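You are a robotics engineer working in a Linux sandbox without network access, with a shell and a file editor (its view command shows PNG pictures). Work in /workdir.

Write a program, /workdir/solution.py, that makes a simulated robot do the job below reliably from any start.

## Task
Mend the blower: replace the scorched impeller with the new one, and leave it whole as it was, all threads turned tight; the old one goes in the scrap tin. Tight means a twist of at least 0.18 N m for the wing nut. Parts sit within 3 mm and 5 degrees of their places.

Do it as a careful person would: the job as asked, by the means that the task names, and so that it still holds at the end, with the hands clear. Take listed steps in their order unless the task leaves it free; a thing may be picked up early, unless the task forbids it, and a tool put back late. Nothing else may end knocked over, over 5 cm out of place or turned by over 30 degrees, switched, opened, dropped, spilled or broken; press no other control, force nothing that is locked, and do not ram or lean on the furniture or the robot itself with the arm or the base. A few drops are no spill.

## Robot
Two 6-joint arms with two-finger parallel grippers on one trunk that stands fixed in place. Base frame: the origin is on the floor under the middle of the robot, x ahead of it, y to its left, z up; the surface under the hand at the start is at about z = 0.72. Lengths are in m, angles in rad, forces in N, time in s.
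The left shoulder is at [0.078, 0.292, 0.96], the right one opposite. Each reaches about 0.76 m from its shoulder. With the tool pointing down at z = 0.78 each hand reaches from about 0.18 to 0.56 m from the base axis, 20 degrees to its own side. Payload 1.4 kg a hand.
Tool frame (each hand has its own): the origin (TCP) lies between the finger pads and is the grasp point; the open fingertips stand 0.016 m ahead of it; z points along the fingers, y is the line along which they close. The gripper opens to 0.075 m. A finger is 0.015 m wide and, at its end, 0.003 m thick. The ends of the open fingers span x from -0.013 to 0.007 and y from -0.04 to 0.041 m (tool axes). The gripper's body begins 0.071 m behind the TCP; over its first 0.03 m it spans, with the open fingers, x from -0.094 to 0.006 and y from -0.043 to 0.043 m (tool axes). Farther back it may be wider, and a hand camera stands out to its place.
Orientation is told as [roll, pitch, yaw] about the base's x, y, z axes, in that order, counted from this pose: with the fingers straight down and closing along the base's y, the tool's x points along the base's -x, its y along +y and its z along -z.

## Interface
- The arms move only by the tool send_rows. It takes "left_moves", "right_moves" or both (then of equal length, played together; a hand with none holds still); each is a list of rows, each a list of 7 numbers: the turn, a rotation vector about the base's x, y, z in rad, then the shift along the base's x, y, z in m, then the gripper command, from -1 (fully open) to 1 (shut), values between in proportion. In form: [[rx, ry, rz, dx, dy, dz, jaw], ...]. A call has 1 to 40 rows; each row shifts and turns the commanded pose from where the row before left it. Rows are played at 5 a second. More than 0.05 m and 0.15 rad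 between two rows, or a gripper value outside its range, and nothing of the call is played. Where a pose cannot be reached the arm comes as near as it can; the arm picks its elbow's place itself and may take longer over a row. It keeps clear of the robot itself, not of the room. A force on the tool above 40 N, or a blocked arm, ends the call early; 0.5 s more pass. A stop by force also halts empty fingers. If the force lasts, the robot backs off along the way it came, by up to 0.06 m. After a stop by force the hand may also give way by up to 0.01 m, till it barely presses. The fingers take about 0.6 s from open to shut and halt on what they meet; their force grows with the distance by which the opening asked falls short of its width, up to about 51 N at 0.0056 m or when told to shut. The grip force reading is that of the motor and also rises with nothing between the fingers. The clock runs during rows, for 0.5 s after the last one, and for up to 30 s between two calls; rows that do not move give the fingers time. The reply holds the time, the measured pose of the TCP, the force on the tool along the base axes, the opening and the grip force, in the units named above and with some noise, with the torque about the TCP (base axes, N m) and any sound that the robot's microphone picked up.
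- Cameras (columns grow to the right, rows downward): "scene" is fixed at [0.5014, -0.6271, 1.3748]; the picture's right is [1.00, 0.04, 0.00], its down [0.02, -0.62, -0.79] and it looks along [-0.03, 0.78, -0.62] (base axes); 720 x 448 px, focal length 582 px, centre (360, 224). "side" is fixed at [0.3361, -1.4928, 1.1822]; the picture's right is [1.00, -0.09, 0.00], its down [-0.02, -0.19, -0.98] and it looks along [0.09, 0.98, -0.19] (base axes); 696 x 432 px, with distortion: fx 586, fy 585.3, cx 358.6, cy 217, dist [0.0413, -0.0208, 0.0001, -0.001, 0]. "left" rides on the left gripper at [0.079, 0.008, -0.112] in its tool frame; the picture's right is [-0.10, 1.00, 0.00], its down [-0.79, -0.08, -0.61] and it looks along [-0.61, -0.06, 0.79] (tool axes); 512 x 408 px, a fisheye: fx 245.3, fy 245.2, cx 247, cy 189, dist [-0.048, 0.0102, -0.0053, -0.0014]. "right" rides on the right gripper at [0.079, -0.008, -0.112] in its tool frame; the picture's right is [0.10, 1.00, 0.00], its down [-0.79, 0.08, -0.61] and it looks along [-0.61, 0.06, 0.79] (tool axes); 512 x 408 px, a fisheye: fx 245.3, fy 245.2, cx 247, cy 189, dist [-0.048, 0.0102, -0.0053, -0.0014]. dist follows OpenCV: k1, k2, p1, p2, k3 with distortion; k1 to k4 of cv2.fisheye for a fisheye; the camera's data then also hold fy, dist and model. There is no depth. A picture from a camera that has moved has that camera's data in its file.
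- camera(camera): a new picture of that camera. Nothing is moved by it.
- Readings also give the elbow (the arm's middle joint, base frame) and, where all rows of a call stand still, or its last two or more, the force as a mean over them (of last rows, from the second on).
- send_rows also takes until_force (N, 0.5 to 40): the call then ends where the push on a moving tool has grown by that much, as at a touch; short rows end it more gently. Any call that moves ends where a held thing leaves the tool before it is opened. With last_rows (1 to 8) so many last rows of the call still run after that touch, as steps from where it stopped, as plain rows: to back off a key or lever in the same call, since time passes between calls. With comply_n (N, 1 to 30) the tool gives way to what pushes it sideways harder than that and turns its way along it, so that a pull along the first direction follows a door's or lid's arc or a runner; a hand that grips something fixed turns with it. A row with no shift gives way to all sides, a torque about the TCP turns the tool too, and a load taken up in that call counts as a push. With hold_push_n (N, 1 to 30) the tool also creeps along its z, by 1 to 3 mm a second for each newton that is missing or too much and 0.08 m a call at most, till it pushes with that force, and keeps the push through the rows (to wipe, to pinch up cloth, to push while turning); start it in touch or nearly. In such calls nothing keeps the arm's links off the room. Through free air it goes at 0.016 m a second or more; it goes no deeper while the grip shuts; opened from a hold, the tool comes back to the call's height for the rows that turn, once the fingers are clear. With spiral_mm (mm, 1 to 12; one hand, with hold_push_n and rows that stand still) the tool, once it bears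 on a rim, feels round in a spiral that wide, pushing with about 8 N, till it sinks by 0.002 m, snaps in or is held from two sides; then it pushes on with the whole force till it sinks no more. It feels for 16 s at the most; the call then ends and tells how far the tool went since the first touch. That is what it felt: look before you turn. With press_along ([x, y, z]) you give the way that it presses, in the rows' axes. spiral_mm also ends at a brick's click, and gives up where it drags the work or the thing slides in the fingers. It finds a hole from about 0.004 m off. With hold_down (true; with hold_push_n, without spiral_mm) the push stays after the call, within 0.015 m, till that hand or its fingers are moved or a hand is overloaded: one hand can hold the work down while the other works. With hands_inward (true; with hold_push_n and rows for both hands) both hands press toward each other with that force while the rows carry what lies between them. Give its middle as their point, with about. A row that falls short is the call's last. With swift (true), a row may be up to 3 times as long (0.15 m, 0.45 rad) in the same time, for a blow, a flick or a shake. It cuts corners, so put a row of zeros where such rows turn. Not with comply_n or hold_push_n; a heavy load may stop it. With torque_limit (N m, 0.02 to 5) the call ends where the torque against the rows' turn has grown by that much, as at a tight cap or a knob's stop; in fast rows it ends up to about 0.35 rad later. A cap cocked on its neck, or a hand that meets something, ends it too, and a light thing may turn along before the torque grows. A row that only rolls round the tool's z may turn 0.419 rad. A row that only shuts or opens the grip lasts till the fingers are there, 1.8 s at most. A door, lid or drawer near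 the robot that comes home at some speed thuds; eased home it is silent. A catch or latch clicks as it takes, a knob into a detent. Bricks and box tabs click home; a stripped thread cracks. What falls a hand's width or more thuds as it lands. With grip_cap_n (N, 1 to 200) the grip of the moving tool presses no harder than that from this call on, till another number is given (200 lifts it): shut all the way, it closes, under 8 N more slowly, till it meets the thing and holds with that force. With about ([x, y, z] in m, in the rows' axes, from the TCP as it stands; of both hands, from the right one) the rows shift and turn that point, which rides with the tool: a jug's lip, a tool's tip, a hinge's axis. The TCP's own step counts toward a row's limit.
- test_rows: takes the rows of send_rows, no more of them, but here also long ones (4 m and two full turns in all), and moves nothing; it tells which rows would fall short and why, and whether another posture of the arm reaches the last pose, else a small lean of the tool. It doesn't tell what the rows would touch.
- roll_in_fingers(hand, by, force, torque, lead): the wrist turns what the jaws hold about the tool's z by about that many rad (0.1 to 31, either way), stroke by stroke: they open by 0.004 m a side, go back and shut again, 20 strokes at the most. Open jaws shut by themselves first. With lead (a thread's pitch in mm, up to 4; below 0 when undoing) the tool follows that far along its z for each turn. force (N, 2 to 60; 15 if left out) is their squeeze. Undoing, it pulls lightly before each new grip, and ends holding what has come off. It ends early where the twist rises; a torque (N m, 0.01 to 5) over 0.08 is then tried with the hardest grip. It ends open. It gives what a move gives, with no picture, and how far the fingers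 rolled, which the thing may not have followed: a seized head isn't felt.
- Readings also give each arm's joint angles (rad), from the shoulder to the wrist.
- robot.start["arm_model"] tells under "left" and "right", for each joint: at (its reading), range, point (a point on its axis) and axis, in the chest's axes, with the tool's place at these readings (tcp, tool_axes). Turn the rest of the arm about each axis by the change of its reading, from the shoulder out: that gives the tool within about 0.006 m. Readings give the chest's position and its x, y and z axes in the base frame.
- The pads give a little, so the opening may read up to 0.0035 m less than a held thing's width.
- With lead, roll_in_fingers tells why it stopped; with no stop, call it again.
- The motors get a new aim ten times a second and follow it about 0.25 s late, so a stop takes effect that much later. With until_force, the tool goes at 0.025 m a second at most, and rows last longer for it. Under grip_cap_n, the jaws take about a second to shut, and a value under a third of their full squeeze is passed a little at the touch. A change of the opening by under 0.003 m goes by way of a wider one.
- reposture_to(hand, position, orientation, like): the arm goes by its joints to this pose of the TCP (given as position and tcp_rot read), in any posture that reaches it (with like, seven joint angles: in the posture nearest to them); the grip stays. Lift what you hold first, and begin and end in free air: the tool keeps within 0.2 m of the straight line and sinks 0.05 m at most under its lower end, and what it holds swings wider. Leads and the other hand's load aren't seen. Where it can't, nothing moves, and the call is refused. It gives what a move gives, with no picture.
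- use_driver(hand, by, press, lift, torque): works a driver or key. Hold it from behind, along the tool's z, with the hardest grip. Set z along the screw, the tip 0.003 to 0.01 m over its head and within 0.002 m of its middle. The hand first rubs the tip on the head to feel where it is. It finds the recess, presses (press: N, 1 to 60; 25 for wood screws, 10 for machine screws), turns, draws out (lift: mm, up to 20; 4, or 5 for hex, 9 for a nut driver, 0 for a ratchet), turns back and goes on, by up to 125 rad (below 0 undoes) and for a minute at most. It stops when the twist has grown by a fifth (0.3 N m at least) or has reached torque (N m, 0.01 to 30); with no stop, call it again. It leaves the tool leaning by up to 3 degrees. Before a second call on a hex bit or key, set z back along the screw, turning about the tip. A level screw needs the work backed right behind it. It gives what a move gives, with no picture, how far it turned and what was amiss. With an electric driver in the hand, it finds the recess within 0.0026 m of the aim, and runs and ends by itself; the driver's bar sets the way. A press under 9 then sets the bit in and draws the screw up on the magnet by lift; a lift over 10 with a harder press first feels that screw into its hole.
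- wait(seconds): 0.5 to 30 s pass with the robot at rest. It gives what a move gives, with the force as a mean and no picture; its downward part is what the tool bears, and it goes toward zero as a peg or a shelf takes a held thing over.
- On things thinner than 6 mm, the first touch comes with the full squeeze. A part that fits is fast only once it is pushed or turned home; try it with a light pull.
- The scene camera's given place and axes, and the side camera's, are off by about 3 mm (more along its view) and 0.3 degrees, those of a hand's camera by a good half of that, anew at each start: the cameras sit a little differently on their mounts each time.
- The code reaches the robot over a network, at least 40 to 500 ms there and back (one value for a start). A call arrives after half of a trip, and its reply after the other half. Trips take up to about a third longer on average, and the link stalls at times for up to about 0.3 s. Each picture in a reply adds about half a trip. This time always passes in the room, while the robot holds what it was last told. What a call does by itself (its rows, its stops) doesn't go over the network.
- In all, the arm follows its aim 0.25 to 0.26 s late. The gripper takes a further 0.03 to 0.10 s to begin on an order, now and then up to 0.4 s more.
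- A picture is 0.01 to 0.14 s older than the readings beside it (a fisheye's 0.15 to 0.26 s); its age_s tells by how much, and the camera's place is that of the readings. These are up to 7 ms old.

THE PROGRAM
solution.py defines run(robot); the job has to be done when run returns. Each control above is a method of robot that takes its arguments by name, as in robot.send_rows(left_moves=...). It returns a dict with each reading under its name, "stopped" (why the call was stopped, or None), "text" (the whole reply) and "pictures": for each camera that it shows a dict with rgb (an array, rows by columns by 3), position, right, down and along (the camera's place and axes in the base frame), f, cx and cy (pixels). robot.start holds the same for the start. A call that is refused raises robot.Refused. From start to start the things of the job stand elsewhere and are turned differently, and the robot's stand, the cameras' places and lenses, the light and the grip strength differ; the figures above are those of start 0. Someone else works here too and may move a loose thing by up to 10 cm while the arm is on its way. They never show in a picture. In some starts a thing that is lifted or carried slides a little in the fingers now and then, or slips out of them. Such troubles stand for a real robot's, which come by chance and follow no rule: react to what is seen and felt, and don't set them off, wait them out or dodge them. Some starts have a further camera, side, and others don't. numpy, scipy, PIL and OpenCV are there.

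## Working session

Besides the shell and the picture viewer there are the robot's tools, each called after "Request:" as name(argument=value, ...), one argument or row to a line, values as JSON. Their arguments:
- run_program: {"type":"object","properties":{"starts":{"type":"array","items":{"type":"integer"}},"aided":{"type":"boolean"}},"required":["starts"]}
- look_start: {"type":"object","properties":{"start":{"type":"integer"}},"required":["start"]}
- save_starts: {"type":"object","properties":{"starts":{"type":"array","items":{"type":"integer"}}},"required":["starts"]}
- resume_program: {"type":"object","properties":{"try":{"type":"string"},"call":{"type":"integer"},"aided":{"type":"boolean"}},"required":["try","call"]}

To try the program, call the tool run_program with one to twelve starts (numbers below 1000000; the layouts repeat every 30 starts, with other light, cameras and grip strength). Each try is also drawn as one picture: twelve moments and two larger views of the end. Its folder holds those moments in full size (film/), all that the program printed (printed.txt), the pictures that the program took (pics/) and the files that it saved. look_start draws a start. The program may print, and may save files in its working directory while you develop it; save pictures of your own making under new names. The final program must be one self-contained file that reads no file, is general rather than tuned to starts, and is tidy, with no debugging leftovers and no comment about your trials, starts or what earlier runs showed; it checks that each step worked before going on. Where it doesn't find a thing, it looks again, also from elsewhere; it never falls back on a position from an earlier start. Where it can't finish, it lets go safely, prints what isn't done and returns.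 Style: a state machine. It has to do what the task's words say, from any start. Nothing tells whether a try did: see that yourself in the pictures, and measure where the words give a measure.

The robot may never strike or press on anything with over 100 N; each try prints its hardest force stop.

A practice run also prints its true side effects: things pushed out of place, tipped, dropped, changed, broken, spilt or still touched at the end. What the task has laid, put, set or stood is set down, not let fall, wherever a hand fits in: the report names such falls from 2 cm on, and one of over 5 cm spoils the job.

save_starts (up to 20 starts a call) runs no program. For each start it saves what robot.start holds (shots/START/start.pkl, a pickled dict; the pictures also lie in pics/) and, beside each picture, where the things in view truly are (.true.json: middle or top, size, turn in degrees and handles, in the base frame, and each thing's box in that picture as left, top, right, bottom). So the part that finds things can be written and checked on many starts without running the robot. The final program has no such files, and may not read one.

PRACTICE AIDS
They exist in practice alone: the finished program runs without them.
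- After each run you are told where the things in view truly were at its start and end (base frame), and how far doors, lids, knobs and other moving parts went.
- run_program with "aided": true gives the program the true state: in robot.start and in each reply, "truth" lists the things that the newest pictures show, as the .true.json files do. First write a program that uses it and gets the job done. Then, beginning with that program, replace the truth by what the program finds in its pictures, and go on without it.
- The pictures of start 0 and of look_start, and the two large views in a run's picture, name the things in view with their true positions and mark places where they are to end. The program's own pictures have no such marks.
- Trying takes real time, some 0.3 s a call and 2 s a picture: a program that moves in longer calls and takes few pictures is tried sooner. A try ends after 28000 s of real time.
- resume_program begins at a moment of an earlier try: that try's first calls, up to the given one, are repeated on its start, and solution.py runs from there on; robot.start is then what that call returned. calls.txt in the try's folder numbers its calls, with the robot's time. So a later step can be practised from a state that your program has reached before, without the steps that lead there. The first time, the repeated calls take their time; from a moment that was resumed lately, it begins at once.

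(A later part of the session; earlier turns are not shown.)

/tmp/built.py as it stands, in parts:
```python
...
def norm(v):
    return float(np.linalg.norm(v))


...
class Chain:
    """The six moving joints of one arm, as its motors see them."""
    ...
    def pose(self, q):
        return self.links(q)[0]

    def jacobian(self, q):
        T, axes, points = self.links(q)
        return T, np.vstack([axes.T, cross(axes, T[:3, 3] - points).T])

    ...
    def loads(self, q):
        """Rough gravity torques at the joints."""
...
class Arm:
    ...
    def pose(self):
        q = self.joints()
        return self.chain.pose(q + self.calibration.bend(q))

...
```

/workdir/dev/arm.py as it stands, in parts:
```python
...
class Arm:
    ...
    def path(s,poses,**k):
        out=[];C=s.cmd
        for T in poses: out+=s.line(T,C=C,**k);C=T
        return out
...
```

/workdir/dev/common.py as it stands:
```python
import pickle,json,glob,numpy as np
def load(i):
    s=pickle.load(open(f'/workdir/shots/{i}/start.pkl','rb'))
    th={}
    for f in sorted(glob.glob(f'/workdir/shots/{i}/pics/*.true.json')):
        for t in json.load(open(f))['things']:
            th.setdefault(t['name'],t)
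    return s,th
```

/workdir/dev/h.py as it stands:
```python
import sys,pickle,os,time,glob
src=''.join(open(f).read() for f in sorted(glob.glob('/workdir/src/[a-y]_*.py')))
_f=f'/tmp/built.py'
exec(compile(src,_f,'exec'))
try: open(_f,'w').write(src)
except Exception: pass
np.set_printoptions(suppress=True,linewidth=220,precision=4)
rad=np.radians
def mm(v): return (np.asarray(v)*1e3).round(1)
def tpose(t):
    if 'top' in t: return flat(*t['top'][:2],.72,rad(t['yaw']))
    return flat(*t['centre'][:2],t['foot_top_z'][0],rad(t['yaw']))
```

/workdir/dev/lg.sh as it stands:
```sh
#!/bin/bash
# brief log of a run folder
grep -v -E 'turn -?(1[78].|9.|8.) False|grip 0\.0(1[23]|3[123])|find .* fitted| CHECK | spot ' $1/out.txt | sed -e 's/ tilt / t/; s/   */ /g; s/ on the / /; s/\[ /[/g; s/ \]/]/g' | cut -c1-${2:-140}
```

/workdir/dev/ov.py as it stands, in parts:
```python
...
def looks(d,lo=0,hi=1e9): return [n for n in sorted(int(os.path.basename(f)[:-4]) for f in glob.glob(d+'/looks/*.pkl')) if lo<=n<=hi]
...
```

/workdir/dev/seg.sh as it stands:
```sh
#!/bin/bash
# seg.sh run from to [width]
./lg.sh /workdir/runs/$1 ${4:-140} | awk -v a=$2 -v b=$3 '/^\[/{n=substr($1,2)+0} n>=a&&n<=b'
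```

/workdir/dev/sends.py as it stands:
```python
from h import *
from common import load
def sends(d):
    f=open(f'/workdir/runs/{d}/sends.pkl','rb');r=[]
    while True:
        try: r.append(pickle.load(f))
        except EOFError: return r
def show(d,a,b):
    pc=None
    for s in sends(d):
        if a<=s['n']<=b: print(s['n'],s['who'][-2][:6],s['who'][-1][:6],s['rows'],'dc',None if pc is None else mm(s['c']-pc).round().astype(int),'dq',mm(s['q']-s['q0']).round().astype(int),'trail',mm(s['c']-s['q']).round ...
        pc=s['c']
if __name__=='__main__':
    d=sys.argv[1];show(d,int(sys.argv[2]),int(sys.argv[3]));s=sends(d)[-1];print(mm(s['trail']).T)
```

View /tmp/a.png

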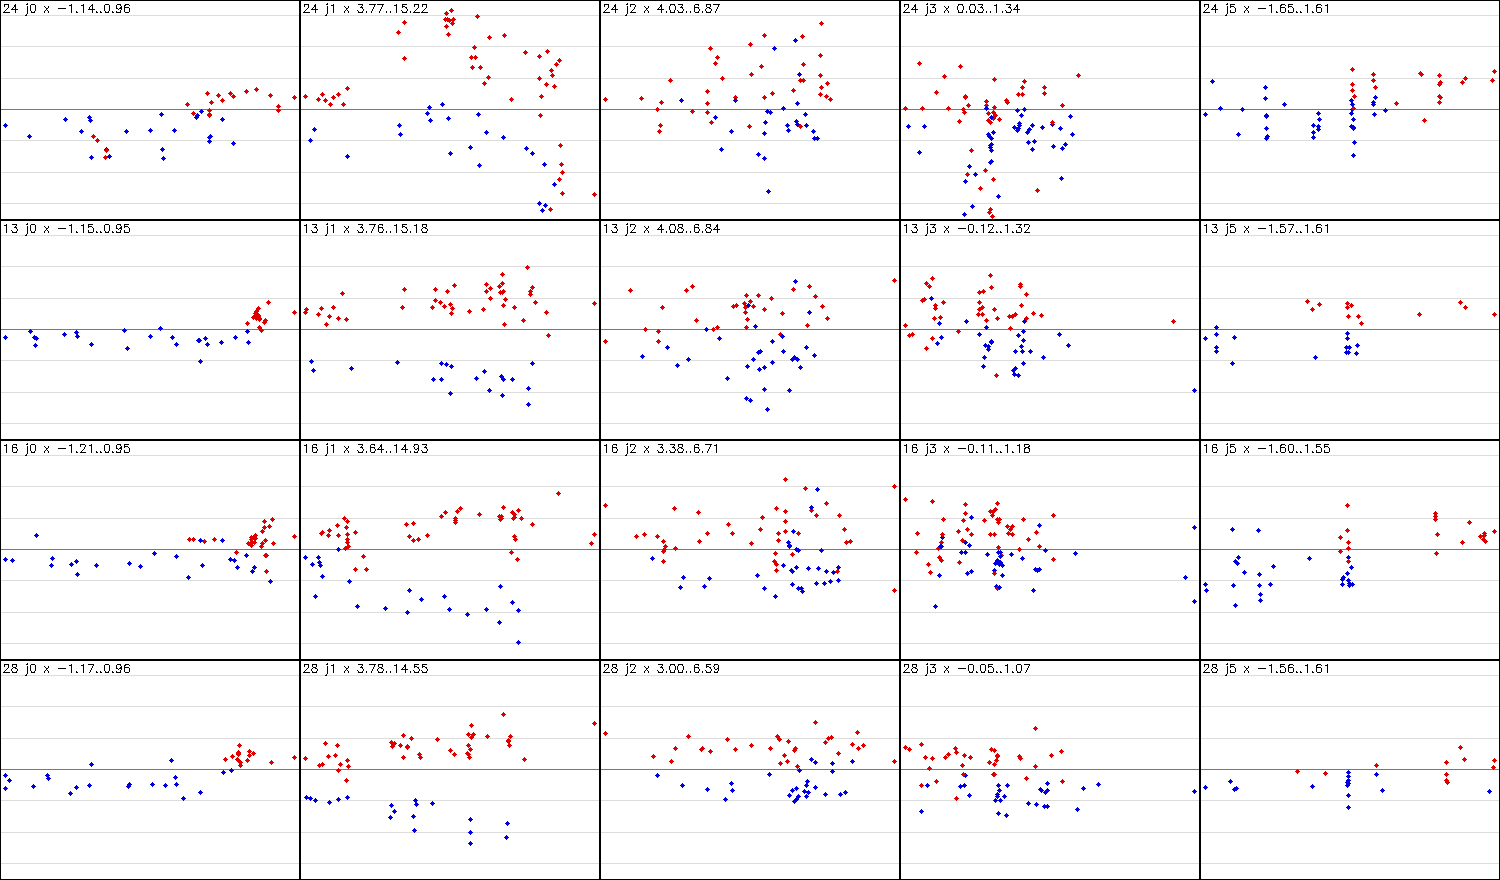

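```bash
cd /workdir/dev; cat > t14.py <<'E'
from sends import *
import re
ch=Chain(load(0)[0],'left')
for d in ['021_start24','021_start16','021_start13','021_start28','021_start21']:
    stops=[(int(m[1]),m[2]) for m in (re.match(r"\[(\d+) .*> \['(?:stopped in row \d+ \(left hand\): )?(the \w+|left hand out)",l) for l in open(f'../runs/{d}/out.txt')) if m]
    S=[s for s in sends(d) if s['who'][-2] in('go',) and (s['who'][-3] in('travel','lift','set_down','grip','pick','fit','start','recover'))]
    edges=[(0,'start')]+stops+[(9999,'')];print(d)
    for (a,w),(b,_) in zip(edges,edges[1:]):
        X=[]
        for s in S:
            if a<s['n']<b-1:
                ld=ch.loads(s['q']);t=s['c']-s['q']-s['way']*np.array([4,4+.9*ld[1],7,5,4,5])/1e3
                X.append(ch.jacobian(s['q'])[1]@t)
        if len(X)>2: print('  ',a,w,len(X),mm(np.median(X,0)),'sd',mm(np.std(X,0)))
E
python t14.py | sed 's/  */ /g'
```

```text
021_start24
 0 start 34 [-1.2 -5.2 0.6 0.4 -0.1 1.1] sd [3.7 4.3 3.2 1.1 0.9 1.7]
 172 the held 230 [-4.1 1.9 7.9 -1.1 1.9 -2.6] sd [6.8 7.7 6.8 1.6 1.4 3.5]
021_start16
 0 start 84 [-2.3 -1.3 -1. 0.5 -0.6 1. ] sd [4.1 5.3 3.6 1.2 0.9 2.2]
 557 the held 78 [ 0.7 -3.7 -3.3 0. 0.9 1.7] sd [4.8 5.3 3. 1.2 1.1 2.6]
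 930 the torque 26 [-1.8 -3.4 1.8 1.8 -2.1 2. ] sd [ 6. 5.3 22.9 1.3 1.6 10.8]
021_start13
 0 start 192 [-2.6 -2.3 1.1 0.7 -0.5 1.6] sd [4.1 4.9 3.6 1.1 1.2 2. ]
 1026 the torque 32 [-1.6 -5.9 -4. 0.5 -0.3 0.9] sd [3.4 4.2 2.3 0.9 0.8 1.7]
021_start28
 0 start 134 [-0.8 -5.9 -1.5 0.9 -0.1 1. ] sd [5.8 4.2 3.4 0.9 1.1 1.8]
 725 the torque 20 [-3.2 -4.8 -2.5 0.1 -0.2 1.2] sd [4.6 4. 3.1 1.1 1.1 1.9]
021_start21
 0 start 287 [-3.8 -6.8 -2.2 1.1 -1.5 2.3] sd [5.2 6.4 3.6 1.2 1.5 2.1]
 1303 the torque 26 [ 3.7 -6.8 -3.2 2.3 1.7 2.7] sd [6.7 5.2 6.3 1.4 1.4 6.1]
```

```bash
cd /workdir/dev; ./seg.sh 021_start24 944 1085 130 | grep -v "see True" | head -48; python sends.py 021_start24 955 957| sed 's/  */ /g; s/\[ /[/g'; python sends.py 021_start24 1036 1050| sed 's/  */ /g; s/\[ /[/g'; awk '/^\[/{n=substr($1,2)+0} n>=150&&n<=200' ../runs/021_start24/out.txt | sed 's/  */ /g' | cut -c1-160
```

```text
[944 1315] find finger guard loose 0.6 true [0.1 -1. 74.] yaw 179 t0 err [1.1 0.6 -0.1] 1deg slant 1.1
CHECK [17.4 -6.4 2.1 1.2 -0.4 -0.1]
[944 1315] TAKE wing nut blower 2
[947 1321] find wing nut loose 2.1 true [309.7 154.6 0.] yaw -86 t0 err [1.4 5.2 2.3] -2deg slant 0.0
[949 1323] find wing nut loose 0.6 true [309.7 154.6 0.] yaw -86 t0 err [1.4 4.6 2.3] 2deg slant 0.0
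[958 1334] met -0.9 miss [-5.1 -3.3 5.7] F [-2.0, -1.2, 7.6]
Trouble: the fingers met something at the wing nut.
[959 1336] RECOVER wing nut blower 2
[967 1349] see False 0 1 chi 0 tip [293.7 183.5 143.6] corr [0. 0. 0.]
[967 1349] TAKE wing nut blower 2
[970 1356] find wing nut loose 2.0 true [309.7 154.6 0.] yaw -86 t0 err [-0.6 4.6 1.5] -2deg slant 0.0
[972 1357] find wing nut loose 0.8 true [309.7 154.6 0.] yaw -86 t0 err [-1.2 4. 1.5] 2deg slant 0.0
[980 1367] met 0.1 miss [-5.6 -1.9 3.1] F [-2.7, -1.3, 6.1]
Trouble: the fingers met something at the wing nut.
[981 1369] RECOVER wing nut blower 2
[989 1382] see False 0 1 chi 0 tip [293. 184.4 141.2] corr [0. 0. 0.]
[989 1382] TAKE wing nut blower 2
[992 1388] find wing nut loose 1.2 true [309.7 154.6 0.] yaw -86 t0 err [-0.2 5.4 1.8] -1deg slant 0.0
[994 1390] find wing nut loose 0.8 true [309.7 154.6 0.] yaw -86 t0 err [0.4 4.8 1.8] 2deg slant 0.0
[1002 1400] met 0.1 miss [-6.9 -3. 4.9] F [-4.3, -2.3, 7.8]
Trouble: the fingers met something at the wing nut.
[1003 1402] RECOVER wing nut blower 2
[1011 1415] see False 0 1 chi 0 tip [294.3 186.8 141.5] corr [0. 0. 0.]
[1011 1415] TAKE wing nut blower 2
[1014 1422] find wing nut loose 1.2 true [309.7 154.6 0.] yaw -86 t0 err [-0.8 6.1 2.1] 2deg slant 0.0
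[1016 1424] find wing nut loose 0.5 true [309.7 154.6 0.] yaw -86 t0 err [-0.8 5.6 2.1] -1deg slant 0.0
[1020 1430] met 0.2 miss [-3. -0.3 3.2] F [-3.1, -1.5, 5.7]
[1027 1436] find wing nut loose 2.0 true [309.7 154.6 0.] yaw -86 t0 err [1. 4.7 2.3] -1deg slant 0.0
[1030 1441] held wing nut grip pt [-1.5 -0. 16.5] ytilt 0.1 true [307.5 157.4 44.] yaw -86 t0 err [-0.1 4.1 2.] -1deg slant 0.2
[1030 1441] DELIVER wing nut blower 2
[1032 1446] held wing nut grip pt [-1.5 -0. 16.5] ytilt 0.1 true [73.5 -2.6 112.] yaw -4 t2 err [1.1 1.7 -0.5] -2deg slant 1.6
[1034 1448] held wing nut grip pt [-1.5 -0.2 16.6] ytilt 0.2 true [71.4 -1.8 91.] yaw -4 t2 err [3.1 0.7 -1.6] -2deg slant 1.4
[1041 1457] met -0.1 miss [3.2 1.3 7.1] F [4.7, -1.9, 2.0]
[1044 1466] free True
[1047 1470] held wing nut grip pt [-1.5 -0.2 16.5] ytilt 0.2 true [70.5 -2.9 93.] yaw -4 t1 err [4.1 1.3 -1.2] -2deg slant 1.3
[1054 1479] met -4.5 miss [-10.3 3.5 7.2] F [1.0, -0.8, 3.4]
[1057 1482] held wing nut grip pt [-1.4 -0.2 16.5] ytilt 0.2 true [69.4 -2. 91.] yaw -4 t1 err [5.9 0.4 -0.9] -2deg slant 1.2
[1064 1491] met -2.9 miss [1.1 0.7 5.1] F [1.0, 0.2, 0.9]
[1068 1500] free False
955 pick settle 2 dc [-2 12 -16 2 0 -9] dq [-2 10 -10 2 0 -2] trail [-10 25 -14 5 -1 -4] miss [-6.2 -2.3 -2.8] Fz 1.4
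956 go follow 5 dc [10 34 22 -66 -6 -1] dq [7 31 13 -53 -1 1] trail [-8 27 -5 -9 -6 -7] miss [-4.7 -4.8 -0.6] Fz 1.2
957 go follow 4 dc [-9 11 1 -12 -1 0] dq [-5 1 0 -2 2 0] trail [-12 37 -4 -19 -9 -6] miss [-5.3 -2.8 3. ] Fz 4.5
[[-3.1 0.9 3.1 -2.5 -1.5 -2.6]
 [3.7 14.9 4.5 5.9 3.5 5.8]]
1036 start settle 2 dc [4 -16 16 -16 0 0] dq [2 -23 24 -20 -1 1] trail [-1 -61 107 -72 -7 7] miss [3.9 0.2 1.4] Fz -0.8
1037 start settle 2 dc [3 -16 16 -16 0 0] dq [4 -9 12 -11 0 4] trail [-3 -67 110 -77 -7 4] miss [4.3 -2. 2.8] Fz -1.4
1038 start settle 2 dc [-12 -16 16 -16 0 -10] dq [-5 -9 1 -6 1 -2] trail [-9 -73 125 -86 -8 -4] miss [7.1 0.1 7.1] Fz -1.0
1039 start settle 2 dc [4 -16 16 -16 0 0] dq [1 -34 46 -39 -1 -7] trail [-6 -55 95 -63 -7 3] miss [9.2 -1. 12.2] Fz -1.0
1040 start settle 3 dc [3 89 16 68 0 8] dq [3 45 -1 62 -1 9] trail [-6 -11 111 -57 -6 2] miss [-11. 2.1 -9.2] Fz 3.2
1041 go follow 5 dc [-8 -21 -37 -53 3 -9] dq [-5 14 -43 -24 0 -13] trail [-9 -46 117 -86 -3 6] miss [3.2 1.3 7.1] Fz 2.0
1042 start follow 2 dc [6 -2 -9 11 0 11] dq [3 2 -5 5 0 7] trail [-6 -50 113 -80 -3 9] miss [2.9 -0.2 4.2] Fz -0.1
1043 swing follow 26 dc [-64 26 12 -9 -607 -3210] dq [-62 -47 97 -69 -624 -3204] trail [-8 23 27 -20 15 3] miss [1.3 -1.5 4.3] Fz 2.4
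1044 go follow 5 dc [0 -33 -53 52 -19 0] dq [-1 3 -47 42 -4 0] trail [-7 -13 21 -10 0 3] miss [1.1 -0.6 0.5] Fz -0.2
1045 swing follow 12 dc [68 33 -14 27 643 3213] dq [62 43 -74 74 646 3212] trail [-1 -23 80 -57 -3 4] miss [-0.3 2.9 -4.9] Fz -0.5
1046 go follow 4 dc [-5 -31 6 -16 -22 -14] dq [-1 11 -33 8 -9 -8] trail [-5 -65 120 -81 -16 -2] miss [2.2 2.3 -1.4] Fz -1.3
1048 go follow 4 dc [-1 1 18 -18 0 0] dq [0 0 16 -17 0 -1] trail [-6 -65 122 -82 -15 -1] miss [2.7 1.6 -0.7] Fz -1.6
1049 start settle 2 dc [2 -16 16 -16 -8 0] dq [1 -21 37 -27 -11 -2] trail [-5 -59 100 -70 -12 1] miss [2.4 -0.7 0.3] Fz 0.0
1050 start settle 2 dc [1 -16 16 -16 11 8] dq [0 -27 36 -30 1 1] trail [-3 -48 80 -56 -2 8] miss [4.5 -1.1 4.7] Fz 0.0
[[-3.1 0.9 3.1 -2.5 -1.5 -2.6]
 [3.7 14.9 4.5 5.9 3.5 5.8]]
[160 237] grip 0.0313 41.1 miss [-0.6 1.9 -2.1] tipB [-70.1 0.9 77.1]
[161 239] turn 90 False z 78.1 Mz -0.08 miss [3.4 0.3 1.7] w 0.0124 trim 0.0
[171 251] grip 0.0315 41.4 miss [-0.6 -0.6 -2.4] tipB [-72.7 0.5 77.1]
[172 252] > ['stopped in row 4 (left hand): the held thing left the tool; the commanded pose is now the measured one'] M [0.0, 0.05, 0.13] w 0.0124
Trouble: the left arm was stopped: stopped in row 4 (left hand): the held thing left the tool; the commanded pose is now the measured one.
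[172 252] RECOVER wing nut on the table 10
[180 265] TAKE wing nut on the table 10
[194 284] grip 0.0121 43.3 miss [ 0.8 -1.6 1.8] tipB [-73.6 -1. 81.3]
[195 286] turn 89 False z 78.3 Mz -0.09 miss [-0.2 -1.3 1.8] w 0.0121 trim 0.0
```

```bash
cd /workdir/dev; cat > t15.py <<'E'
from sends import *
import re
ch=Chain(load(0)[0],'left');D=[]
for d in sorted(glob.glob('../runs/021_*')):
    d=os.path.basename(d)
    stops=[int(m[1]) for m in (re.match(r"\[(\d+) .*> \['(?:stopped in row \d+ \(left hand\): )?(the \w+|left hand out)",l) for l in open(f'../runs/{d}/out.txt')) if m]
    X=[]
    for s in sends(d):
        if s['n'] in stops: X.append(None);continue
        free=s['who'][-2]=='go' and s['who'][-3] in('travel','lift','set_down','grip','pick','fit','start','recover')
        if not free: continue
        T,J=ch.jacobian(s['q']);C=ch.pose(s['c'])
        X.append(dict(J=J,ld=ch.loads(s['q']),way=s['way'],t=s['c']-s['q'],mv=abs(s['q']-s['q0']),miss=(s['pose']-s['goal'])[:3,3],learn=s['who'][-3]=='travel',who=s['who'][-3]))
    D.append((d,X))
def run(loadk,pb,qo,qd,R,alllearn,thr=.02,show=False):
    E=[];O=[]
    for d,X in D:
        x=np.r_[np.zeros(6),[0,0,0,0,0,0],[4,12,6,5,4,5]]/1e3;P0=np.r_[[.005]*3,[.002]*3];P=np.diag(np.r_[P0,[pb]*6,[.002,.003,.002,.002,.002,.002]]**2)
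        for s in X:
            if s is None: P[:6,:6]+=np.diag((P0*2)**2);continue
            sc=np.ones(6);sc[1]=1-loadk+loadk*s['ld'][1]/10
            H=np.hstack([np.linalg.inv(s['J']),np.eye(6),np.diag(s['way']*sc)]);r=s['t']-H@x
            if s['mv'][1]>.02: E.append(s['J'][3:]@r);O.append(s['miss'])
            m=s['mv']>thr
            if (s['learn'] or alllearn) and m.any():
                P+=np.diag(np.r_[[qo*3]*3,[qo]*3,[qd]*6,[qd/2]*6]**2);h=H[m];S=h@P@h.T+np.diag(np.array(R)[m]**2)/1e6;K=P@h.T@np.linalg.inv(S)
                x=x+K@np.clip(r[m],-2.5*np.sqrt(np.diag(S)),2.5*np.sqrt(np.diag(S)));P=P-K@h@P
        if show: print(d,mm(x))
    f=lambda E:(mm(np.sqrt((np.array(E)**2).mean(0))),mm(np.percentile(np.linalg.norm(E,axis=1),[50,90,99])))
    print(loadk,pb,qo,qd,alllearn,thr,'new',*f(E),'old',*f(O))
R=[3,4,6,5,4,4]
run(0,.002,1e-4,3e-4,R,0)
run(.6,.002,1e-4,3e-4,R,0)
run(.6,0,1e-4,0,R,0)
run(.6,0,3e-4,0,R,0)
run(.6,0,3e-4,0,R,1)
run(.8,0,3e-4,0,R,1)
run(.6,0,6e-4,0,R,1)
run(.6,0,3e-4,0,R,1,.01)
run(.6,.002,3e-4,3e-4,R,1,show=True)
E
python t15.py| sed 's/  */ /g'
```

```text
0 0.002 0.0001 0.0003 0 0.02 new [2.5 1.7 4. ] [ 2.1 5.3 21.4] old [2.3 1.7 4.2] [ 2. 5.1 21.7]
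0.6 0.002 0.0001 0.0003 0 0.02 new [2.5 1.7 3.9] [ 1.8 4.9 21.6] old [2.3 1.7 4.2] [ 2. 5.1 21.7]
0.6 0 0.0001 0 0 0.02 new [2.5 1.7 4. ] [ 1.9 5.6 21.7] old [2.3 1.7 4.2] [ 2. 5.1 21.7]
0.6 0 0.0003 0 0 0.02 new [2.5 1.7 4.1] [ 1.9 5.5 22.3] old [2.3 1.7 4.2] [ 2. 5.1 21.7]
0.6 0 0.0003 0 1 0.02 new [2.4 1.7 3.9] [ 1.7 4.4 22.5] old [2.3 1.7 4.2] [ 2. 5.1 21.7]
0.8 0 0.0003 0 1 0.02 new [2.4 1.7 3.9] [ 1.7 4.4 22.7] old [2.3 1.7 4.2] [ 2. 5.1 21.7]
0.6 0 0.0006 0 1 0.02 new [2.4 1.7 3.9] [ 1.8 4.2 22.5] old [2.3 1.7 4.2] [ 2. 5.1 21.7]
0.6 0 0.0003 0 1 0.01 new [2.4 1.6 3.9] [ 1.7 4.3 22.6] old [2.3 1.7 4.2] [ 2. 5.1 21.7]
021_start13 [-3.6 3.2 -0.1 -0.8 -1.5 -1.6 0.6 -2.6 -3.9 0.9 1.6 -0.5 3.7 12.6 5.8 4.1 3.8 5.6]
021_start14 [ 1.4 6.5 -12.4 0.1 0.4 -3.7 0.5 -6.4 -2.8 0.7 0.9 10.8 1.9 12.8 6.6 3.8 8.8 6.9]
021_start16 [ 4.8 -2.7 6.5 -0.9 -0.9 -0.7 0.5 -1.8 -3.5 1.8 -1.2 -3. 2.3 13.2 7.5 7. 5.7 7.2]
021_start21 [ -3.2 -3.6 12. -2. -0.9 -2.8 1.9 1. -12.7 8.4 4.9 -8.7 1.8 12.8 10.1 8.7 8.5 7.8]
021_start22 [ 2.2 1.4 -6.3 0.4 0.5 -0.7 -0. -3.3 -0.7 1.3 -1.5 10.2 3.3 11.5 10. 7.5 5.1 6.7]
021_start23 [-0.1 4. 1.3 0.3 -0.4 -1. 1.5 -6.5 0.4 -0.9 -0.6 -2.3 3.4 12.7 6. 4. 7. 6.5]
021_start24 [ 0.1 2.3 -16.9 -1.1 0.3 -2.2 -0.6 -2.4 -4.7 2.3 -2.2 7.1 3. 13.2 5.1 5.5 4. 5.4]
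021_start25 [-6.5 -7.8 20.6 -5.8 3.2 0.2 2.2 -3.6 -1. 1.7 1.6 -8.1 3.1 12.8 7.8 6.5 7.1 5.9]
021_start26 [-2.6 4.1 1.1 -1.2 0.9 -0.9 1.3 -3.1 -0.2 0.8 0.3 -2.1 2.4 11.4 6.1 3.3 4.2 4.5]
021_start27 [-2.9 -0.3 -2.8 1.1 -0.4 -1.7 3.1 -5.5 0.5 -1.2 5. 0.2 3. 10.7 8.9 7.2 7.4 7.5]
021_start28 [-4.9 4.2 -5.6 0.4 0.3 -0.4 1.2 -5.2 -0.3 -0.4 2.2 0.5 3.5 12.4 6.2 5.6 4.5 3. ]
021_start29 [ 1.3 4. -3.7 -1.4 1.5 -0.9 -0.1 -0.7 -4.8 1.9 -0.7 6.4 3.9 13.7 9.3 8.4 6.4 6.2]
0.6 0.002 0.0003 0.0003 1 0.02 new [2.4 1.6 3.8] [ 1.8 3.8 22.3] old [2.3 1.7 4.2] [ 2. 5.1 21.7]
```

```bash
cd /workdir/dev; cat > moves.py <<'E'
# jumps of things that are not in the hand, from the truth in the looks
from ov import *
for d in sorted(glob.glob(f'../runs/{sys.argv[1]}_*')):
    last={};lastheld=set()
    for n in looks(d):
        L=pickle.load(open(f'{d}/looks/{n}.pkl','rb'));held={NAMES.get(x[0],x[0]) for NAMES in [{'fan cover':'blue fan cover','new impeller':'impeller'}] for x in L['parts'] if x[1]=='held'}
        for h_ in held: last.pop(h_,None)
        now={}
        for t in L['truth']:
            if t['name'] not in held: now.setdefault(t['name'],[]).append(np.array(t.get('centre',t.get('top'))[:2]))
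        for k,ps in now.items():
            if k in last and len(ps)<=len(last[k]) and k!='wing nut' or (k in last and len(last[k])==2):
                for p in ps:
                    m=min(norm(p-o) for o in last[k])
                    if m>.008: print(d[-11:],n,k,'moved',mm(m),p)
            if k!='wing nut' or len(ps)==2: last[k]=ps
E
python moves.py 021; python moves.py 020;  python moves.py 019; python moves.py 018;./seg.sh 021_start25 647 720 130 | grep -v "see True" | head -24
```

```text
021_start23 474 impeller moved 53.1 [0.365 0.352]
020_start15 565 finger guard moved 66.7 [0.21  0.566]
/019_start8 199 leaflet moved 8.5 [0.61  0.369]
/019_start8 372 leaflet moved 23.4 [0.618 0.391]
[647 924] TAKE wing nut blower 2
[650 931] find wing nut loose 1.9 true [193.2 -35.1 0.] yaw 81 t0 err [1.4 -0.5 -0.3] -1deg slant 0.0
[652 933] find wing nut loose 2.1 true [193.2 -35.1 0.] yaw 81 t0 err [3.4 0.2 -0.3] -1deg slant 0.0
[660 942] met 5.9 miss [11.6 -9. 5.] F [0.2, -0.2, 2.1]
Trouble: the fingers met something at the wing nut.
[661 944] RECOVER wing nut blower 2
[669 959] TAKE wing nut blower 2
[672 966] find wing nut loose 8.2 true [186.6 -33.9 0.] yaw 83 t0 err [1.7 -3.1 5.5] 1deg slant 0.0
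[674 968] find wing nut loose 1.7 true [186.6 -33.9 0.] yaw 83 t0 err [2.6 -4.6 5.5] 1deg slant 0.0
[684 981] met 2.9 miss [8.5 -7.4 5.7] F [1.8, -0.1, 3.6]
Trouble: the fingers met something at the wing nut.
[685 982] RECOVER wing nut blower 2
[693 997] TAKE wing nut blower 2
[696 1004] find wing nut loose 1.3 true [186.3 -32.9 0.] yaw 83 t0 err [1.9 -7.7 8.5] 1deg slant 0.0
[698 1005] find wing nut loose 2.1 true [186.3 -32.9 0.] yaw 83 t0 err [2.9 -9.4 8.5] 1deg slant 0.0
[712 1024] met -8.7 miss [6.6 -6.3 7.7] F [-0.3, 0.9, 8.4]
[719 1031] find wing nut loose 9.8 true [184.4 -33.5 0.] yaw 83 t0 err [6.8 0.7 -0.2] -2deg slant 0.0
Trouble: the wing nut has moved.
[719 1031] GIVE_UP wing nut blower 2
Not done: the wing nut is not blower.
Not done: the wing nut is not blower.
[719 1031] END cpu 46
```

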